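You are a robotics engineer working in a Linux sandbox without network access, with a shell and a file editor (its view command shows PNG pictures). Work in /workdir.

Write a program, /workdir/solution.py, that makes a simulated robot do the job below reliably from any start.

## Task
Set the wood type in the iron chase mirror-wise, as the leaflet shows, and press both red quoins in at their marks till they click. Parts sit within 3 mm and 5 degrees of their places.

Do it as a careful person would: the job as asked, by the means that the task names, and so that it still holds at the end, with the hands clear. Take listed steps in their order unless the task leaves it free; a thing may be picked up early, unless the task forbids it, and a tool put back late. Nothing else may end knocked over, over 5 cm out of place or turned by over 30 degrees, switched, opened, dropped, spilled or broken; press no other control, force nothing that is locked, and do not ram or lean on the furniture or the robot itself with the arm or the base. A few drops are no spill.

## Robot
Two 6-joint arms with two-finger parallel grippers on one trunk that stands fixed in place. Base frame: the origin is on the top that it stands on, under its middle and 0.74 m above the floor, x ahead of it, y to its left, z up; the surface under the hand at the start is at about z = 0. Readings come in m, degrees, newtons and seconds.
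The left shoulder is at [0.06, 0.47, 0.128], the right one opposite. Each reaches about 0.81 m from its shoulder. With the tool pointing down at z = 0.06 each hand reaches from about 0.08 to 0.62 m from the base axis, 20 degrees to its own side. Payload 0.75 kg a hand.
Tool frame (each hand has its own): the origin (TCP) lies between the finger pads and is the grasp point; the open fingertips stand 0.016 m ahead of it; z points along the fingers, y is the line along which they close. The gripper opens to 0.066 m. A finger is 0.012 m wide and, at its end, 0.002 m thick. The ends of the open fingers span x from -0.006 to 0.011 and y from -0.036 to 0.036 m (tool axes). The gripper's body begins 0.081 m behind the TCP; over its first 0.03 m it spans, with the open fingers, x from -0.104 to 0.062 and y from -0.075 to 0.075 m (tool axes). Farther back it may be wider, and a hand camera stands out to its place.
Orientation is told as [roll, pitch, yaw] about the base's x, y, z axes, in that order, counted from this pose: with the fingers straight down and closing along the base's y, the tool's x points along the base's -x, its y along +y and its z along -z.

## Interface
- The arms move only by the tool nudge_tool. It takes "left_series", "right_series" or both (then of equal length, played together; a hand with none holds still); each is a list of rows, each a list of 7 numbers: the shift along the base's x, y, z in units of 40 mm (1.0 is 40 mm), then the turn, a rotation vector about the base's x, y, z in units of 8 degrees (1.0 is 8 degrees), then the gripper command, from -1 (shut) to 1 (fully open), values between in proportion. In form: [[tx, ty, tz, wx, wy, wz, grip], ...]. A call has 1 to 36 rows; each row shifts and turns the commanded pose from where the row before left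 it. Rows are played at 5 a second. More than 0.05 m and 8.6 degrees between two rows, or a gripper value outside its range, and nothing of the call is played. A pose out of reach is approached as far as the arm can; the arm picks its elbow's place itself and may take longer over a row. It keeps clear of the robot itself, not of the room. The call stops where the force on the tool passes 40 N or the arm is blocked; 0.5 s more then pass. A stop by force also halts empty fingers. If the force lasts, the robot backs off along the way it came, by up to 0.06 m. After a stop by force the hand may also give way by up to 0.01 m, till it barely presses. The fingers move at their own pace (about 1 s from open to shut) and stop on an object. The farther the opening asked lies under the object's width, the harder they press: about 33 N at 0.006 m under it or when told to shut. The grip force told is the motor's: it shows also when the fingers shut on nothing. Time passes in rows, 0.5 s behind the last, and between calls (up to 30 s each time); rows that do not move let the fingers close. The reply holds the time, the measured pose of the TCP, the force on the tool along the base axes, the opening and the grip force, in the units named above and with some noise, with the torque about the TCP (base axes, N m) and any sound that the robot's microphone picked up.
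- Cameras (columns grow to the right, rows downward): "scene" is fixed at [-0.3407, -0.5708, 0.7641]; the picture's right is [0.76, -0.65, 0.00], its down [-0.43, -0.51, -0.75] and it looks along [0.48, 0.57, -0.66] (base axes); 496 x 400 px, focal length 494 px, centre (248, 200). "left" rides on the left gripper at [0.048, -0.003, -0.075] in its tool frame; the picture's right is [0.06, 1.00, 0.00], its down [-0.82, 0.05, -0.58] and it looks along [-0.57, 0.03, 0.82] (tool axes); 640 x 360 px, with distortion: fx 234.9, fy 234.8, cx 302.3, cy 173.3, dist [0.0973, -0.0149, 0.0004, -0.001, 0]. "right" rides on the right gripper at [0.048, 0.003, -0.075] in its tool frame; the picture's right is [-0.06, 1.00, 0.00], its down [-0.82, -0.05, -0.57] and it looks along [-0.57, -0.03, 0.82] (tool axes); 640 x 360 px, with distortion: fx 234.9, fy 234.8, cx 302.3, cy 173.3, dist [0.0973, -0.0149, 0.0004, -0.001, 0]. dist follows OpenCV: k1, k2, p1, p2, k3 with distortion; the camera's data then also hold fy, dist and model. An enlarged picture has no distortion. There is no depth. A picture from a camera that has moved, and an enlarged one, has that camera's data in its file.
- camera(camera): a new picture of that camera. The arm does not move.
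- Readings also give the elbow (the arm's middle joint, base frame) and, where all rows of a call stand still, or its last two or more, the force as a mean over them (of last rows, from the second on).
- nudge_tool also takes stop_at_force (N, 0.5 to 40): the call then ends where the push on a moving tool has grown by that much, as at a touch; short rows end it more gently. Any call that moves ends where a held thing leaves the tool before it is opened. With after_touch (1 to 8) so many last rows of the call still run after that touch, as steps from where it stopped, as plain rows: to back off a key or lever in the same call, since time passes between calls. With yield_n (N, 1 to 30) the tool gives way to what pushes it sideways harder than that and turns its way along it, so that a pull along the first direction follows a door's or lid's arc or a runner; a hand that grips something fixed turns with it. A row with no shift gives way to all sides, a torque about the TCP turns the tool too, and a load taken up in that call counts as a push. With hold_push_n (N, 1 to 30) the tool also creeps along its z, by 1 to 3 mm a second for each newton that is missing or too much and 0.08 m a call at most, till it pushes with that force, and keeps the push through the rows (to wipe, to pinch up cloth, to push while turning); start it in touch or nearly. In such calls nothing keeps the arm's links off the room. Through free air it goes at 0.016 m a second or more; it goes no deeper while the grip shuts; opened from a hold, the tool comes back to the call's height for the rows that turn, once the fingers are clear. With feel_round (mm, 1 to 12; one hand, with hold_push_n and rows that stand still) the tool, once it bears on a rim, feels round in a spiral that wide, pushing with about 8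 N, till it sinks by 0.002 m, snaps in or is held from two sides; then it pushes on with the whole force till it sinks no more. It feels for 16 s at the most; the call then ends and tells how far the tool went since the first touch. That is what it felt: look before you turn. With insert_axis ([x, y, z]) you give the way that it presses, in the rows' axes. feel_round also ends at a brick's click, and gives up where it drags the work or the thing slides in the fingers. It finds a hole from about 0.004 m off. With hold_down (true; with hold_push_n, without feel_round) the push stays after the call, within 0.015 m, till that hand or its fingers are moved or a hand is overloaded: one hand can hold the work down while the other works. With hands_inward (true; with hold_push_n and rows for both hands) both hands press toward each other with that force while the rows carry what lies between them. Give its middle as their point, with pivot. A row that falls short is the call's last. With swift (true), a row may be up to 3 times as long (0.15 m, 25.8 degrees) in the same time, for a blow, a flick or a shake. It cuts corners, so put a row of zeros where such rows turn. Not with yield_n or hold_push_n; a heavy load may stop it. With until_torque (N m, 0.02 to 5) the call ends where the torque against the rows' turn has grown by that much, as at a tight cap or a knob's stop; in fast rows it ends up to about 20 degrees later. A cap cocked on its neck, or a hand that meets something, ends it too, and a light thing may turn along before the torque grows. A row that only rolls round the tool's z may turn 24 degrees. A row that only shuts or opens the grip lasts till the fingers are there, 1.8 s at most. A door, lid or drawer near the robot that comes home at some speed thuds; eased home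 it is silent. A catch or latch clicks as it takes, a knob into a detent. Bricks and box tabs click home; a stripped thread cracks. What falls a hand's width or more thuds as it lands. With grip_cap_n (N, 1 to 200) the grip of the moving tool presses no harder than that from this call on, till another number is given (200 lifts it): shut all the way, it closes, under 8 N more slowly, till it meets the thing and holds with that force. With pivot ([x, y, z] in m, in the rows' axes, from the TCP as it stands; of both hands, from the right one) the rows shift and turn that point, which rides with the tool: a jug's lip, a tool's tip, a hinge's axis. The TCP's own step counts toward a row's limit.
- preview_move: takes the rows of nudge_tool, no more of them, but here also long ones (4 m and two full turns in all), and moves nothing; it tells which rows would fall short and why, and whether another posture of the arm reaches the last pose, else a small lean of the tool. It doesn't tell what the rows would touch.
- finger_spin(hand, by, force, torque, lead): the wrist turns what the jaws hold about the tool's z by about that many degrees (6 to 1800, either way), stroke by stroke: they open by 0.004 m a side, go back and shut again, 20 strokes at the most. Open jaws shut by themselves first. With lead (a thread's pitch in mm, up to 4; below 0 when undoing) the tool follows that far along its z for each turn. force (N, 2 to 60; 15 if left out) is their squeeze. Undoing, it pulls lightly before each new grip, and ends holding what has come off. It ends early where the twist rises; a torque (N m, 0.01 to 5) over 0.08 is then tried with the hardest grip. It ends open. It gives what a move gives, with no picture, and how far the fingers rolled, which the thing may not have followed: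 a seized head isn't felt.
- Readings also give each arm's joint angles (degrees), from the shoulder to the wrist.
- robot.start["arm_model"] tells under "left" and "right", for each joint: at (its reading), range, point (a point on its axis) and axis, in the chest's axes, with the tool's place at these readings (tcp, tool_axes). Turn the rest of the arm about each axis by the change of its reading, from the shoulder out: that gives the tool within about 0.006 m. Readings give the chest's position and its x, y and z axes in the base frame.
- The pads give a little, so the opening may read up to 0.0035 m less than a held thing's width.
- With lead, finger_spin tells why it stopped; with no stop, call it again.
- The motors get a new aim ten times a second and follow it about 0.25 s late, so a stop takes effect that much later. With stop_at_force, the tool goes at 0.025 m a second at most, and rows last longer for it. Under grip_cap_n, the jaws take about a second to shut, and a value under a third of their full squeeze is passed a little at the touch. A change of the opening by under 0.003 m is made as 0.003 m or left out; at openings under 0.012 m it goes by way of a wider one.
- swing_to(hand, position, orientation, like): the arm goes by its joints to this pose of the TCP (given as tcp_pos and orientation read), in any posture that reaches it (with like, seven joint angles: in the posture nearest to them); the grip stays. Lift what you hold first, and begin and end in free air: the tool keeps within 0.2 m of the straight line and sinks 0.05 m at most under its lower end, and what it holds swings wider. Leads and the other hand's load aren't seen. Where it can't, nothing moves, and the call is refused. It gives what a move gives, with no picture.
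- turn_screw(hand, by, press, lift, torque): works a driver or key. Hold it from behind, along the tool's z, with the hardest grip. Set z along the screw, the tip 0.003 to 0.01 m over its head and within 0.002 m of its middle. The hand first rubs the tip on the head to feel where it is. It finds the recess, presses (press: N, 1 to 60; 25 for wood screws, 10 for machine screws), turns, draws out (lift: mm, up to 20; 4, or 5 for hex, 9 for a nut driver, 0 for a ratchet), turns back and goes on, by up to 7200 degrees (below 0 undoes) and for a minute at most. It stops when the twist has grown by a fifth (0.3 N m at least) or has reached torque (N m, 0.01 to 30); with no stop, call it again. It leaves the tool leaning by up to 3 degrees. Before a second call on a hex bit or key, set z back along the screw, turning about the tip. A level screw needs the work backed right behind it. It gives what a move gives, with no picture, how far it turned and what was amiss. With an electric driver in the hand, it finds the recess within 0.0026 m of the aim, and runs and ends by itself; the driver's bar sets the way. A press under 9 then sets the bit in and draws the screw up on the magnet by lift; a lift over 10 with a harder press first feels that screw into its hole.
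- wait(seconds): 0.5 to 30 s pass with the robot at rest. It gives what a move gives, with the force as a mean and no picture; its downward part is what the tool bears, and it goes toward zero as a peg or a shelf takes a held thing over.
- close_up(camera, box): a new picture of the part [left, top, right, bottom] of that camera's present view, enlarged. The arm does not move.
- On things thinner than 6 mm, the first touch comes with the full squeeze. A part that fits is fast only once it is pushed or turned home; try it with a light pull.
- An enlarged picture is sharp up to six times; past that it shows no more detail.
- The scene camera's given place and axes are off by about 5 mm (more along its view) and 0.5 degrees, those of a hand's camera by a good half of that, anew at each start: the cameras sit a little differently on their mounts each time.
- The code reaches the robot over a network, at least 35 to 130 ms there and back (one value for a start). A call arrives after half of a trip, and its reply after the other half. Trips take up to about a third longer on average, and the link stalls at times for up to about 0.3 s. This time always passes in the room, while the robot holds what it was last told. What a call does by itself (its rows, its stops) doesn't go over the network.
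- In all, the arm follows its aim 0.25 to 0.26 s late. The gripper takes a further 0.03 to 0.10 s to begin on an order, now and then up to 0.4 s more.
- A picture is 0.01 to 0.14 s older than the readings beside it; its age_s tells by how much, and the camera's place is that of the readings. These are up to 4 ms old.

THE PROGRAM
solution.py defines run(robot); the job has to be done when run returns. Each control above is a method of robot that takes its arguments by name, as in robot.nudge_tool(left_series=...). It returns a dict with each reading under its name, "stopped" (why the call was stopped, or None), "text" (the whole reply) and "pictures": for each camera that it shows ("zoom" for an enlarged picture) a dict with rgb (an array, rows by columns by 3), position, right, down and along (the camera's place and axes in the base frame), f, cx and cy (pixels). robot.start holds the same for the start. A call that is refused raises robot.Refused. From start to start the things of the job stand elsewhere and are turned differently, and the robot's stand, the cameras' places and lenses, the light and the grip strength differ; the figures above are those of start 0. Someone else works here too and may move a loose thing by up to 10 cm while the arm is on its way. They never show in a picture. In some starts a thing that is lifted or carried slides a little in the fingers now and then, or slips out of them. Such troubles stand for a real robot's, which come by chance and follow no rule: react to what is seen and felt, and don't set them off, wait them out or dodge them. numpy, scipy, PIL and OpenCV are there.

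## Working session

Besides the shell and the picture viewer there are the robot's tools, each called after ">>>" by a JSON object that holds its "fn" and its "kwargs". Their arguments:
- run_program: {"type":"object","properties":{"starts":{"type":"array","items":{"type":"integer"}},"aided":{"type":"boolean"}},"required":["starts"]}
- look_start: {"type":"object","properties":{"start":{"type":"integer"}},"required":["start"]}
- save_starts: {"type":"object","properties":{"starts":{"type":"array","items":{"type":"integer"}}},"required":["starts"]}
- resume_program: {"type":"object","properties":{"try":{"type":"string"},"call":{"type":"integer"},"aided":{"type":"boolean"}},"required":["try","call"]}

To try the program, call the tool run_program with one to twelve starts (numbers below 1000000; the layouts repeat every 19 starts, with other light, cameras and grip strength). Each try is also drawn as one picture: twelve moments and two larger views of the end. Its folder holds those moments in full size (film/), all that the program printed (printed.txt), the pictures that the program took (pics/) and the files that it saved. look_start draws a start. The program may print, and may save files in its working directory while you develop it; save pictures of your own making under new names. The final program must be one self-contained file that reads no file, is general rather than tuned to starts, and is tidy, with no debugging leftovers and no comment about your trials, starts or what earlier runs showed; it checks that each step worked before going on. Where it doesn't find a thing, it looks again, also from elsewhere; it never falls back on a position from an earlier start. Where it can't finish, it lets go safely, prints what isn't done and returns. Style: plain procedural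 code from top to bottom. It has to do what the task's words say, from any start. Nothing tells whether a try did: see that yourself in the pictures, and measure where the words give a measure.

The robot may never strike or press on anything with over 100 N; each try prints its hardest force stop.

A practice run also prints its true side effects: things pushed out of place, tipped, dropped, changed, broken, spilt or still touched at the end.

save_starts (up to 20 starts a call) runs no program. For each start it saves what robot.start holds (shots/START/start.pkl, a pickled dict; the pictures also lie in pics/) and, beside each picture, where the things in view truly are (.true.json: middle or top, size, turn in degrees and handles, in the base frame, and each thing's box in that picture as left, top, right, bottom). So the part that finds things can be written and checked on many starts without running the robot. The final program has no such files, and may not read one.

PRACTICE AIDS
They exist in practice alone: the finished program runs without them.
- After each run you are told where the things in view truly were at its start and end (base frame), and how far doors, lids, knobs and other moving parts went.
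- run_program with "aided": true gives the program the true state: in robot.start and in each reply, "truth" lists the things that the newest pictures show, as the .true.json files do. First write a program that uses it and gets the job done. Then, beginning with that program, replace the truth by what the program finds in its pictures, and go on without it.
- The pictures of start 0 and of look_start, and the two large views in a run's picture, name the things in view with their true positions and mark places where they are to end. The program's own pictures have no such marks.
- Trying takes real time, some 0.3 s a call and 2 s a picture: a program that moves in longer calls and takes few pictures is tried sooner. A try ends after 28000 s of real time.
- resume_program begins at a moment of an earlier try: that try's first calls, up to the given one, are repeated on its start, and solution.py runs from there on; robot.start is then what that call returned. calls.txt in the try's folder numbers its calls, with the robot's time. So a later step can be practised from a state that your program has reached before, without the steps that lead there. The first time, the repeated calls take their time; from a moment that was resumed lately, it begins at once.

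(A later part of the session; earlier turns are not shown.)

```bash
cd /workdir; sed -n 480,1130p solution.py | cut -c1-140 | head -c 29500
```

```text
    rise = profile[:, 2:] - profile[:, :-2]
    slope = np.linalg.norm(rise, axis=2)
    before, here, after = slope[:, :-2], slope[:, 1:-1], slope[:, 2:]
    softness = 0.25 / np.maximum(2 * here - after - before, 1e-6)
    bleed = BLEED * rise[:, 1:-1, 0] * np.clip(softness * here - 0.3, 0, 1.2)
    place = steps[2:-2] + softness * (after - before) + bleed
    power = np.where((here > before) & (here >= after), here, 0)
    best = np.argsort(-power, 1)[:, :4]
    return np.take_along_axis(place, best, 1), np.clip((np.take_along_axis(power, best, 1) - 0.9) / 2, 0, 1)


def fit(view, model, guess, spread, reaches=(8, 4, 2), others=(), start=None):
    """Lays the model's edges on the picture's, from a guess that may be off by the spread.

    Gives the pose, the share of the visible marks that found an edge, and the number of those.
    """
    z = np.zeros(spread.shape[1]) if start is None else start
    for reach in reaches:
        T = guess @ twist(spread @ z)
        marks = visible_marks(view, model, T, others)
        if len(marks) < 6:
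            return Record(pose=T, share=0.0, hits=0.0, count=0.0, strain=0.0, marks=marks)
        pixels, normals = across(view, T, marks)
        places, power = nearby_edges(view, pixels, normals, reach)

        def drift(pose):
            return ((project(view, apply(inv(view.camera) @ pose, marks[:, 0])) - pixels) * normals).sum(1)

        J = np.stack([drift(T @ twist(0.01 * column)) * 100 for column in spread.T], 1)
        scale = view.focal[0] / np.linalg.norm(apply(T, marks[:, 0]) - view.camera[:3, 3], axis=1).mean()
        for sigma in np.geomspace(0.6 * reach, max(1.1 if model.gleams else 0.5, 0.15 * reach, TRUENESS * scale), 6):
            gaps = places - drift(guess @ twist(spread @ z))[:, None]
            likely = power * np.exp(-0.5 * (gaps / sigma) ** 2)
            weights = likely / (likely.sum(1, keepdims=True) + 0.2) / (4 * sigma ** 2)
            z = z + np.linalg.solve(J.T @ (J * weights.sum(1)[:, None]) + np.eye(len(z)),
                                    J.T @ (weights * gaps).sum(1) - z)
    hit = likely.max(1)
    clear = np.where(model.gleams & ((marks[:, 2:] @ T[2, :3]).max(1) < 0.7), 0.2, 1)
    return Record(pose=guess @ twist(spread @ z), share=hit @ clear / clear.sum(), hits=hit @ clear,
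                  count=clear.sum(), strain=z @ z, marks=marks)


def merit(found):
    return found.hits - 0.4 * found.count - found.strain


def edge_maps(image, blur):
    """For eight directions: how near each pixel is to an edge that runs across that direction."""
    image = cv2.GaussianBlur(tones(image), (0, 0), 0.8)
    slopes = np.array([cv2.Sobel(image, -1, 1, 0), cv2.Sobel(image, -1, 0, 1)]) / 8
    gx, gy = np.take_along_axis(slopes, (slopes ** 2).sum(0).argmax(2)[None, ..., None], 3)[..., 0]
    power, angle = np.clip((np.hypot(gx, gy) - 0.6) / 1.8, 0, 1), np.arctan2(gy, gx)
    disc = cv2.getStructuringElement(cv2.MORPH_ELLIPSE, (2 * int(blur / 2) + 1,) * 2)
    return np.array([cv2.GaussianBlur(cv2.dilate(power * np.cos(angle - k * np.pi / 8) ** 16, disc), (0, 0), 0.6 * blur)
                     for k in range(8)])


def direction_index(normals):
    return np.round(np.arctan2(normals[..., 1], normals[..., 0]) / np.pi * 8).astype(int) % 8


def search(view, model, guess, spread, blur=6, others=()):
    """Like fit, for a rough guess: tries thousands of poses and fits the most promising ones."""
    marks = visible_marks(view, model, guess, others)
    marks = marks[::max(1, len(marks) // 150)]
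    if len(marks) < 6:
        return fit(view, model, guess, spread, others=others)
    maps = np.where(view.covered, 0.15, edge_maps(view.rgb, blur))
    maps = np.pad(maps, ((0, 0), (1, 1), (1, 1)), constant_values=0.15)
    draws = np.random.default_rng(0).normal(size=(4000, spread.shape[1])) * 1.1
    steps = draws @ spread.T
    points = np.einsum('kij,nj->kni', Rotation.from_rotvec(steps[:, 3:]).as_matrix(), marks[:, 0]) + steps[:, None, :3]
    pixels = project(view, apply(inv(view.camera) @ guess, points)) + 1.5
    u, v = pixels.clip(0, np.array(maps.shape[:0:-1]) - 1).astype(int).transpose(2, 0, 1)
    scores = maps[direction_index(across(view, guess, marks)[1]), v, u].mean(1)
    fits = [fit(view, model, guess, spread, (2 * blur, 8, 4, 2), others, draws[k]) for k in np.argsort(-scores)[:6]]
    return max(fits, key=merit)


def from_above(view, box, height, step):
    """The picture laid flat on the level plane at this height, and where it shows that plane."""
    x, y = np.meshgrid(np.arange(box[0], box[1], step), np.arange(box[2], box[3], step))
    points = np.stack([x, y, np.full(x.shape, height)], -1)
    pixels = project(view, apply(inv(view.camera), points)).astype(np.float32)
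    return cv2.remap(view.rgb, pixels, None, cv2.INTER_LINEAR).astype(np.float32), in_sight(view, points)


# ---------------------------------------------------------------- the chase

FLOOR = 12.0                    # its floor above the table
DEPTH, BREADTH, WALL = 61.2, 86.45, 10.0        # half its inside, and the height of its walls
LUG_END, LUG_HEIGHT, MARK = -52.5, 6.7, 45.1


def chase_model():
    solids = [prism(outline, -1, WALL)[0] for outline in (
        rect(DEPTH, 77.5, -102.65, 102.65), rect(-77.5, -DEPTH - 1.6, -102.65, 102.65),
        rect(-77.5, 77.5, BREADTH, 102.65), rect(-77.5, 77.5, -102.65, -BREADTH))]
    inner = prism(rect(-DEPTH, DEPTH, -BREADTH, BREADTH), 0, WALL)[1]
    inner[:, :, 2] *= -1
    inner[0, 3, :2, 0] -= 1.6
    outer = prism(rect(-77.5, 77.5, -102.65, 102.65), 0, WALL)[1]
    for edges in (inner, outer):
        edges[1, :, 3] = edges[1, :, 2]
    plate, rim = prism(rect(-82.5, 82.5, -120, 120), -FLOOR, 0)
    solids.append(plate)
    edges = [*inner[:2], *outer[:2], *rim[:2]]
    for y in (-71.3, -18.8, 18.8, 71.3):
        lug, corners = prism(rect(-DEPTH, LUG_END, y - 3.8, y + 3.8), 0, LUG_HEIGHT)
        solids.append(lug)
        edges.append(corners[1, :3])
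    for y in (-45.35, 45.35):
        edges.append(prism([(-74.1, y + 5.33), (-74.1, y - 5.33), (-64.5, y)], WALL - 1, WALL + 0.1)[1][0])
    return new_model(solids, marks_on(np.concatenate(edges), 3))


CHASE = chase_model()
SURROUNDS = [prism(outline, 0, WALL)[0] for outline in (
    rect(DEPTH, 900, -900, 900), rect(-900, -DEPTH, -900, 900),
    rect(-900, 900, BREADTH, 900), rect(-900, 900, -900, -BREADTH))]
REST = (5, 280, 150)
# Bearing, radius, roll and lean of the views that cover the table; in none does an arm stand far out to its side.
STATIONS = ((6, 290, 45, -20), (6, 170, 45, 0), (24, 170, -45, 0), (24, 170, 0, -20), (54, 170, 0, -20),
            (96, 230, 90, -20), (78, 290, -90, 0), (84, 320, -90, 0), (72, 350, 0, 0), (54, 380, -90, 0),
            (48, 470, -90, 0), (42, 470, -90, 0), (42, 470, 45, 0), (42, 470, 90, 0), (24, 380, 0, 0),
            (6, 380, 45, 0), (12, 320, 0, 0), (-6, 410, -90, -20))


def upright(x, y, z, yaw):
    return shift(x, y, z) @ turn(Z * yaw)


def station(arm, bearing, radius, height, roll=0):
    """A hand pose in the arm's own terms: degrees toward the middle, distance, height, degrees of roll."""
    angle = -arm.side * bearing * DEG
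    return upright(arm.shoulder[0] + radius * np.cos(angle), arm.shoulder[1] + radius * np.sin(angle),
                   height, angle + np.pi + arm.side * roll * DEG)


def calibrate_camera(arm):
    """Finds how the camera sits on the hand, from the outline of the fingers."""
    for bearing in (5, 25, 45):
        move(arm, station(arm, bearing, 280, 150))
        view = look(arm)
        view.covered[:] = False
        edges = [((start + Y * arm.width / 2) * (1, side, 1), (end + Y * arm.width / 2) * (1, side, 1), Z, X)
                 for side in (1, -1) for start, end in FINGER_EDGES]
        fingers = new_model([], marks_on(edges, 0.7))
        found = search(view, fingers, view.hand, carried(arm.mount, sigmas(2.5, 2.5, 3, 0.6, 0.6, 0.6)))
        if found.share > 0.8:
            arm.mount = inv(found.pose) @ view.camera
            return
    raise Trouble('the %s camera does not show its fingers' % arm.name)


def spot_chase(view):
    """The likeliest pose of the chase in a wide view: a dark frame on a lighter table."""
    box, step = (120, 480, -330, 330), 4
    image, seen = from_above(view, box, FLOOR + WALL, step)
    if seen.sum() < 2000:
        return 0, None
    dark = np.clip(1.4 - 2 * image.mean(2) / np.percentile(image[seen], 65), -0.5, 0.7) * seen
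    x, y = np.meshgrid(*[np.arange(-42, 43) * step] * 2)
    best = (0, None)
    for yaw in np.arange(-28, 29, 4) * DEG:
        along, aside = x * np.cos(yaw) + y * np.sin(yaw), y * np.cos(yaw) - x * np.sin(yaw)
        outside = np.maximum(abs(along) - DEPTH, abs(aside) - BREADTH)
        frame = (abs(outside - 8) < 8) * 1.0 - (abs(outside - 44) < 8) * 0.7
        scores = cv2.filter2D(dark, -1, frame, borderType=cv2.BORDER_CONSTANT)
        row, column = np.unravel_index(scores.argmax(), scores.shape)
        if scores.max() > best[0]:
            best = scores.max(), upright(box[0] + column * step, box[2] + row * step, FLOOR, yaw)
    return best


def seek_chase(view, guess, doubt):
    """Fits the chase in a view whose own pose may be off by doubt (mm)."""
    return search(view, CHASE, guess, carried(inv(guess) @ view.hand, sigmas(1, 1, 1, 0.25, 0.25, 0.25) * doubt))


def add_sighting(job, view, found):
    """Learns from a fit of the chase, if it is a good one."""
    if found.share < 0.5 or len(found.marks) < 250:
        return False
    if not job.sightings:
        job.chase = upright(*found.pose[:2, 3], FLOOR, heading(found.pose))
    job.sightings.append((view.arm, view.q, inv(view.hand) @ found.pose))
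    solve_offsets(job)
    return True


def find_chase(job):
    spots = sorted(((*spot_chase(view), view) for view in job.views), key=lambda spot: -spot[0])
    fits = [(view, seek_chase(view, guess, 9)) for score, guess, view in spots[:8] if score > 0]
    if not fits or not add_sighting(job, *max(fits, key=lambda one: merit(one[1]))):
        raise Trouble('the chase is not to be seen')


def solve_offsets(job):
    """The errors of the joint readings and the chase's pose that best explain all sightings of it."""
    def misses(x):
        chase = upright(x[0], x[1], FLOOR, x[2] * DEG)
        result = []
        for arm, q, seen in job.sightings:
            offset = x[3:9] if arm.side > 0 else x[9:]
            hand = tool_at(arm, q + offset * DEG) @ TIPS
            result.append(untwist(inv(hand) @ chase @ inv(seen)) / np.diag(sigmas(0.6, 0.6, 0.6, 0.2, 0.2, 0.2)))
        return np.array(result)

    x = np.r_[job.chase[:2, 3], heading(job.chase) / DEG, job.arms[0].offset / DEG, job.arms[1].offset / DEG]
    prior = np.diag(np.r_[0, 0, 0, np.full(12, 1 / 1.5 ** 2)])
    for trust in (1e4, 1e2, 12, 12):
        miss = misses(x)
        J = np.stack([(misses(x + 0.01 * unit) - miss).ravel() * 100 for unit in np.eye(len(x))], 1)
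        weights = np.repeat(1 / (1 + (miss ** 2).sum(1) / trust), 6)
        x -= np.linalg.solve(J.T @ (J * weights[:, None]) + prior, J.T @ (weights * miss.ravel()) + prior @ x)
    job.chase = upright(x[0], x[1], FLOOR, x[2] * DEG)
    for arm, offset in zip(job.arms, (x[3:9], x[9:])):
        arm.offset = offset * DEG
        arm.hand = hand_at(arm, arm.q)
    for view in job.views:
        view.hand = hand_at(view.arm, view.q)
        view.camera = view.hand @ view.arm.mount


def calibrate_arm(job, arm, beside):
    """Looks at the chase from several sides to learn how the joint readings err."""
    line = job.chase[:3, 3] - arm.shoulder
    distance, bearing = np.hypot(*line[:2]), -arm.side * np.arctan2(line[1], line[0]) / DEG
    count = 0
    for short, aside, height, roll in ((60, 0, 170, 0), (170, 8, 160, -25), (90, -8, 130, 45), (30, 3, 120, 110),
                                       (20, 0, 110, -100), (0, 0, 90, -25), (110, 0, 120, 10), (40, 5, 140, -50)):
        hand = station(arm, bearing + aside - beside, min(distance - short, 530), height, roll)
        line = hand[:3, 3] - job.chase[:3, 3]
        lean = np.cross(Z, line / np.linalg.norm(line)) * 0.6
        hand[:3, :3] = turn(lean)[:3, :3] @ hand[:3, :3]
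        if within_reach(arm, hand):
            move(arm, hand)
            view = look(arm)
            count += add_sighting(job, view, seek_chase(view, job.chase, max(11 - 5 * count, 3)))
    move(arm, station(arm, *REST))
    if count < 3:
        raise Trouble('the %s camera does not make out the chase' % arm.name)


def survey(arm, aside):
    """Wide views that together show the arm's half of the table."""
    views = []
    for bearing, radius, roll, lean in STATIONS:
        hand = station(arm, bearing + aside, radius, 180, roll) @ turn(Y * lean * DEG)
        if within_reach(arm, hand):
            move(arm, hand, 200)
            views.append(look(arm))
    move(arm, station(arm, *REST))
    return views


# ---------------------------------------------------------------- the parts

# Each letter's block width, then the loops of its raised face as seen from above, in tenths of a mm.
LETTERS = {
    '&': (35.7, '94 181 48 199 18 201 -12 199 -42 192 -60 184 -80 169 -98 139 -101 119 -100 99 -94 80 -78 55 '
                '-33 19 -62 -31 -87 -4 -118 19 -164 -29 -143 -46 -125 -63 -102 -100 -159 -197 -47 -198 -33 -177 '
                '-13 -189 15 -199 40 -202 70 -201 99 -194 134 -173 158 -136 165 -87 162 -57 150 -24 136 -3 117 14 '
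                '91 31 122 89 128 118 121 152 110 169',
          '53 -34 62 -61 64 -96 61 -121 55 -134 38 -143 23 -144 5 -134 -2 -123',
          '10 145 22 138 23 127 16 103 0 75 -12 91 -16 106 -16 121 -12 136 0 145'),
    'E': (22.4, '98 200 98 -200 -98 -200 -98 -123 2 -123 2 -31 -88 -31 -88 46 2 46 2 122 -93 122 -93 200'),
    'I': (13.8, '55 200 55 -200 -55 -200 -55 200'),
    'K': (33.5, '153 200 153 -200 37 -200 37 -13 -28 -200 -153 -200 -74 18 -140 200 -20 200 37 43 37 200'),
    'N': (32.4, '-148 201 -30 201 -30 10 23 201 148 201 148 -201 30 -201 30 -3 -28 -201 -148 -201'),
    'O': (30.9, '0 201 -42 199 -71 191 -99 178 -114 166 -127 150 -138 122 -141 87 -141 -87 -138 -122 -127 -150 '
                '-114 -166 -99 -178 -71 -191 -42 -199 0 -201 42 -199 71 -191 99 -178 114 -166 127 -150 138 -122 '
                '141 -87 141 87 138 122 127 150 114 166 99 178 71 191 42 199',
          '0 128 14 125 22 117 26 105 26 -105 22 -117 14 -125 0 -128 -14 -125 -22 -117 -26 -105 -26 105 -22 117 '
          '-14 125'),
    'P': (27.9, '125 201 125 -201 23 -201 23 -42 -35 -42 -60 -37 -83 -28 -102 -12 -116 14 -124 48 -126 83 -121 123 '
                '-113 147 -101 169 -82 185 -59 195 -20 201',
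          '23 127 23 31 -3 33 -16 40 -20 49 -23 74 -21 104 -15 118 -8 124'),
    'R': (29.5, '134 201 134 -201 23 -201 23 -18 -1 -20 -11 -23 -18 -37 -18 -201 -125 -201 -125 -38 -121 -23 '
                '-110 -5 -91 9 -110 24 -120 35 -128 53 -133 93 -130 123 -125 148 -117 166 -108 178 -91 190 -63 199 '
                '-38 201',
          '23 126 23 53 -9 54 -17 59 -24 73 -25 98 -21 118 -12 126'),
    'S': (26.3, '20 201 -15 200 -40 197 -76 181 -88 171 -101 150 -110 126 -114 84 -17 84 -17 113 -8 125 1 128 11 127 '
                '20 123 25 114 23 99 13 83 -68 16 -93 -9 -109 -34 -116 -58 -118 -83 -114 -118 -102 -156 -75 -185 '
                '-52 -195 -33 -200 17 -200 52 -194 75 -184 100 -160 112 -133 116 -113 117 -50 23 -50 22 -106 18 -120 '
                '10 -126 -5 -128 -14 -125 -23 -108 -22 -88 -13 -59 8 -37 85 26 108 58 116 87 116 117 104 155 95 167 '
                '77 184 45 197'),
    'T': (24.8, '-110 201 110 201 110 124 50 124 50 -201 -50 -201 -50 124 -110 124')}
BEVEL, TYPE_LENGTH, SHOULDER, TYPE_HEIGHT = 0.6, 42.0, 20.0, 23.0


def new_kind(name, colour, size, solids, marks, half_turns, bevel=BEVEL):
    """A kind of part; it looks the same after a half turn about each of the given axes."""
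    half = np.array(size) / 2
    middle = shift(z=half[2])
    outline = rect(-half[0], half[0], -half[1], half[1])
    return new_model(solids, marks, bevel, colour == 'grey', name=name, colour=colour, size=np.array(size),
                     long=size[0] > 60, middle=middle, box=prism(outline, 0, size[2])[0],
                     corners=np.array([(x, y, z) for x, y in outline for z in (0, size[2])]),
                     turns=[np.eye(4)] + [middle @ turn(axis * np.pi) @ inv(middle) for axis in half_turns])


def plain_kind(name, colour, width, length, height):
    solid, edges = prism(rect(-width / 2, width / 2, -length / 2, length / 2), 0, height)
    return new_kind(name, colour, (width, length, height), [solid], marks_on(np.concatenate(edges), 1), (Z, X, Y),
                    0.28 if colour == 'grey' else BEVEL)


def letter_kind(letter):
    width, *loops = LETTERS[letter]
    loops = [np.array(loop.split(), float).reshape(-1, 2) / 10 for loop in loops]
    face = np.concatenate([prism(loop, 0, TYPE_HEIGHT + BEVEL)[1][0] for loop in loops])
    face[:, 2] = Z
    hull = cv2.approxPolyDP(cv2.convexHull(loops[0].astype(np.float32)), 0.3, True)[:, 0]
    body = plain_kind(letter, 'wood', width, TYPE_LENGTH, SHOULDER)
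    return new_kind('letter ' + letter, 'wood', (width, TYPE_LENGTH, TYPE_HEIGHT),
                    body.solids + [prism(hull, SHOULDER, TYPE_HEIGHT)[0]], np.r_[body.marks, marks_on(face, 1)],
                    [Z] * (letter in 'IO'))


def quoin_kind():
    profile = [(-6.4, 0), (6.4, 0), (8, 6), (8, 21), (7, 22), (-7, 22), (-8, 21), (-8, 6)]
    solid, edges = prism(profile, -22, 22, turn(X * np.pi / 2))
    return new_kind('quoin', 'red', (16, 44, 22), [solid], marks_on(np.concatenate(edges), 1), [Z], 0)


TYPE = {letter: letter_kind(letter) for letter in LETTERS}
WIDE, NARROW = (plain_kind(name + ' spacer', 'grey', width, TYPE_LENGTH, 16)
                for name, width in (('wide', 25.5), ('narrow', 16.3)))
THIN, THICK = (plain_kind(name + ' reglet', 'wood', 171.8, width, 16)
               for name, width in (('thin', 8.4), ('thick', 12.6)))
QUOIN = quoin_kind()
KINDS = [*TYPE.values(), WIDE, NARROW, THIN, THICK, QUOIN]

# The rows of the forme from left to right, as the leaflet shows them from above.
FIRST_ROW = [TYPE['&'], WIDE, *(TYPE[letter] for letter in 'STOP')]
SECOND_ROW = [NARROW, *(TYPE[letter] for letter in 'STNIRP')]


def middle_of(kind, pose):
    return (pose @ kind.middle)[:3, 3]


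def grounded(kind, pose, level=0):
    """The pose moved up or down till the part touches this level."""
    return shift(z=level - apply(pose, kind.corners)[:, 2].min()) @ pose


def ways_to_lie(kind, tumbled):
    """The part standing on the origin: upright, and on those other faces that come into question."""
    turns = [0 * Y] + [Y * np.pi / 2] * (tumbled or kind is QUOIN)
    if tumbled:
        turns += [X * np.pi / 2] + [Y * np.pi] * (len(kind.turns) < 4)
        turns += [-Y * np.pi / 2, -X * np.pi / 2] * (len(kind.turns) < 2)
    return [grounded(kind, turn(vector) @ inv(kind.middle)) for vector in turns]


def looseness(kind, pose, level, height, tilt, yaw):
    """How far a part's pose may be off, told in the base's axes about the part's middle."""
    return carried(inv(pose) @ shift(*middle_of(kind, pose)), sigmas(level, level, height, tilt, tilt, yaw))


def fit_part(view, kind, guess, spread, others=(), reach=3.0):
    """Fits a part, seeking its edges up to reach (mm) from where they are guessed."""
    scale = view.focal[0] / np.linalg.norm(middle_of(kind, guess) - view.camera[:3, 3])
    found = fit(view, kind, guess, spread, np.geomspace(max(4, reach * scale), max(2, 0.6 * scale), 4).round(), others)
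    found.kind = kind
    return found


# ---------------------------------------------------------------- what else stands on the table

def column(radius, low, high, T):
    angles = np.arange(8) * np.pi / 4
    return prism(np.c_[np.cos(angles), np.sin(angles)] * radius * 1.05, low, high, T)[0]


def leaflet_model():
    sheet = turn(Y * 30 * DEG) @ turn(-Y * np.pi / 2) @ turn(-Z * np.pi / 2)
    edges = np.concatenate([prism(outline, -1, 0, sheet)[1][0] for outline in (
        rect(-210, 210, 0, 297), [(-196, 26), (-83, 13), (-74, 87), (-185, 99)],
        [(-61, 38), (54, 26), (61, 100), (-53, 112)], rect(73, 196, 22, 106))])
    tent = prism([(0, 0), (297, 0), (148, 257)], -222, 222, turn(X * np.pi / 2))[0]
    return new_model([], marks_on(edges, 4), tent=tent)


LEAFLET = leaflet_model()
TRUNK = [column(43, 0, 50, np.eye(4)), column(24, 0, 500, shift(z=24) @ turn(-Y * 14 * DEG))] + [
    column(radius, 0, height, shift(60, y)) for y in (470, -470) for radius, height in ((96, 22), (62, 170))]


def grown(solids, margin):
    return [solid + (0, 0, 0, margin) for solid in solids]


def find_leaflet(job):
    """Seeks the leaflet behind the chase; where the views do not agree on it, all that ground is kept clear."""
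    def support(pose):
        return sum(merit(fit(view, LEAFLET, pose, sigmas(3, 3, 1.5, 0.3, 0.5, 0.7), (6, 4, 2))) for view in views)

    guess = upright(job.chase[0, 3] + 240, job.chase[1, 3] / 2, 0, 0)
    views = sorted(job.views, key=lambda view: -len(visible_marks(view, LEAFLET, guess)))[:10]
    best = max((search(view, LEAFLET, guess, sigmas(16, 50, 1.5, 0.2, 0.5, 6), 8).pose for view in views), key=support)
    job.leaflet = (moved(best, LEAFLET.tent) if support(best) > 100
                   else prism(rect(-10, 300, -300, 300), 0, 260, guess)[0])


def solids_of(parts):
    return [moved(part.pose, part.kind.box) for part in parts]


def part_points(kind):
    x, y = (np.linspace(-size / 2, size / 2, int(size / 12) + 2) for size in kind.size[:2])
    return np.stack(np.meshgrid(x, y, (0, kind.size[2])), -1).reshape(-1, 3)


def overlap(part, other):
    """Whether two parts would take up the same room."""
    return any((apply(inv(b.pose) @ a.pose, a.kind.middle[:3, 3] + (part_points(a.kind) - a.kind.middle[:3, 3])
                      * (1 - 6 / a.kind.size)) @ b.kind.box[:, :3].T < b.kind.box[:, 3]).all(1).any()
               for a, b in ((part, other), (other, part)))


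def fixtures(job):
    return TRUNK + [job.leaflet] + [moved(job.chase, solid) for solid in CHASE.solids]


# ---------------------------------------------------------------- finding the parts

PLANE = 12          # the height at which pictures are laid flat, above what the parts lie on
WHITE = np.log(255 + 8)         # where glare makes the ground nearly this light, a spacer can be but little lighter


def bare(view, points, solids):
    """Which of these points the view shows with none of the solids before or behind them."""
    eye = view.camera[:3, 3]
    return ~hidden(eye + (points - eye) * (eye[2] / (eye[2] - points[:, 2:])), eye, solids)


def patches(view, known, level):
    """What a view shows on this level that is neither bare ground nor one of the known solids."""
    eye = view.camera[:3, 3]
    box = (max(eye[0] - 260, -34), min(eye[0] + 260, 620), max(eye[1] - 260, -620), min(eye[1] + 260, 620))
    image, seen = from_above(view, box, level + PLANE, 1)
    if seen.sum() < 5000:
        return []
    inner = cv2.erode(seen.astype(np.uint8), np.ones((9, 9))) > 0
    image = np.log(image + 8)
    usual = np.median(image[seen], axis=0)
    image -= usual
    light = image.mean(2)
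    warmth = image[..., 0] - image[..., 2]
    ground = cv2.medianBlur(np.clip(np.where(seen, light, 0) * 100 + 128, 0, 255).astype(np.uint8), 71) / 100 - 1.28
    lighter = light > ground + np.clip((WHITE - usual.mean() - ground) / 2, 0.025, 0.12)
    masks = {'warm': seen & (warmth > 0.26) & (light > -1.7),
             'grey': cv2.erode(np.uint8(seen & lighter & (abs(warmth) < 0.13)), np.ones((7, 7))) > 0}
    result = []
    for colour, mask in masks.items():
        points = np.c_[box[0] + columns, box[2] + rows, np.full(len(rows), level + PLANE)]
        free = bare(view, points, known)
        mask[rows[~free], columns[~free]] = False
        count, labels = cv2.connectedComponents(cv2.dilate(mask.astype(np.uint8), np.ones((9, 9))))
        for label in range(1, count):
            own = free & (labels[rows, columns] == label)
            if own.sum() < 60 or np.ptp(points[own], axis=0).max() > (100 if colour == 'grey' else 260):
                continue
            red, green, blue = image[rows[own], columns[own]].mean(0)
            cut = (~inner[labels == label]).mean()
            result.append(Record(view=view, points=points[own], size=own.sum(),
                                 colour=colour if colour == 'grey' else 'red' if red + blue > 2 * green + 0.35 else 'wood',
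                                 rank=np.hypot(*(points[own].mean(0) - eye)[:2]) + 150 * (cut > 0) + 400 * cut
                                 + 1000 * (colour == 'grey')))
    return result


def match(view, kinds, points, level, fallen, others):
    """Fits of those kinds and poses of a part, lying on this level, that suit the picture round the given points.

    The fallen kind may lie on any of its faces.
    """
    eye, middle = view.camera[:3, 3], np.round(points.mean(0))
    spots = cv2.convexHull(np.round((points - middle)[:, :2] / 2).clip(-99, 99).astype(np.int32) + 100)
    spots = 2 * (np.argwhere(cv2.fillConvexPoly(np.zeros((200, 200), np.uint8), spots, 1))[:, ::-1] - 100)
    size = abs(spots).max() + 110
    image, seen = from_above(view, (middle[0] - size, middle[0] + size, middle[1] - size, middle[1] + size),
                             level + PLANE, 1)
    maps = np.where(seen, edge_maps(image, 2.5) - 0.4, 0)
    guesses = []
    for kind in kinds:
        sparse = Record(**{**vars(kind), 'marks': kind.marks[::3]})
        for rest in ways_to_lie(kind, kind is fallen):
            tries = []
            for yaw in np.arange(0, 2 * np.pi, 6 / kind.size.max()):
                T = upright(middle[0], middle[1], level, yaw) @ rest
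                marks = visible_marks(view, sparse, T)
                ends = apply(T, np.stack([marks[:, 0], marks[:, 0] + marks[:, 1]])) - eye
                flat = (eye + ends * (level + PLANE - eye[2]) / ends[..., 2:] - middle)[..., :2]
                u, v = (np.round(flat[0]).astype(int) + spots[:, None] + size).clip(0, 2 * size - 1).transpose(2, 0, 1)
                scores = maps[direction_index((flat[1] - flat[0])[:, ::-1] * (1, -1)), v, u].sum(1)
                tries.append((scores.max(), yaw, shift(*spots[scores.argmax()]) @ T))
            _, yaw, _ = best = max(tries, key=lambda one: one[0])
            reverse = max((one for one in tries if np.cos(one[1] - yaw) < 0), key=lambda one: one[0])
            guesses += [(score, kind, T) for score, _, T in (best, reverse)]
    guesses.sort(key=lambda guess: -guess[0])
    return sorted((fit_part(view, kind, T, looseness(kind, T, 2.5, 2, 0.5, 4), others)
                   for rank, (_, kind, T) in enumerate(guesses) if rank < 10 or kind is fallen), key=merit)


def convincing(view, found):
    """Whether a fit lies on enough edges and, for a spacer, on a light grey face."""
    if found.share < 0.55 or found.hits < 1.2 * found.kind.size[:2].sum():
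        return False
    if found.kind.colour != 'grey':
        return True
    middle = middle_of(found.kind, found.pose)
    face, table = (np.log(np.median(image[seen], axis=0) + 8) if seen.any() else np.zeros(3) for image, seen in (
        from_above(view, (middle[0] - half, middle[0] + half, middle[1] - half, middle[1] + half),
                   apply(found.pose, found.kind.corners)[:, 2].max(), half / 12) for half in (6, 60)))
    return (face - table).mean() > np.clip((WHITE - table.mean()) / 3, 0.015, 0.05) and np.ptp(face - table) < 0.13


def new_part(kind, pose, total, rivals):
    """A loose part that has yet to be seen from close by, with the merit of its fits and that of other kinds."""
    return Record(kind=kind, pose=pose, merit=total, rivals=rivals, sure=False, barred=False, slot=None)


def recognise(job, views, points, kinds, level, fallen):
    """The part that best explains what several views show at one spot, or None."""
    others = solids_of(job.parts)
    best, rivals = Record(merit=0), {}
    for guess in [found for view in views for found in match(view, kinds, points, level, fallen, others)[-4:]]:
        kind, pose = guess.kind, grounded(guess.kind, guess.pose, level)
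        fits = [fit_part(view, kind, pose, looseness(kind, pose, 2.5, 1.5, 0.5, 2), others, 4) for view in views]
        total = sum(map(merit, fits))
        rivals[kind.name] = max(total, rivals.get(kind.name, total))
        good = [found for view, found in zip(views, fits) if convincing(view, found)]
        if good and total > best.merit:
            part = new_part(kind, grounded(kind, good[0].pose, level), total, rivals)
            best = best if any(overlap(part, other) for other in job.parts) else part
    return best if best.merit > 0 else None


def find_parts(job, views, fallen=None, level=0):
    """Adds the parts, not yet known, that these views show on the table; or a fallen one on the chase's floor."""
    known = [moved(job.chase, solid) for solid in SURROUNDS] if level else grown(fixtures(job), 9)
    waiting = sorted((patch for view in views for patch in patches(view, known, level)
                      if not level or patch.colour == fallen.colour), key=lambda patch: patch.rank)
    while True:
        for patch in waiting:
            patch.points = patch.points[bare(patch.view, patch.points, grown(solids_of(job.pa
```

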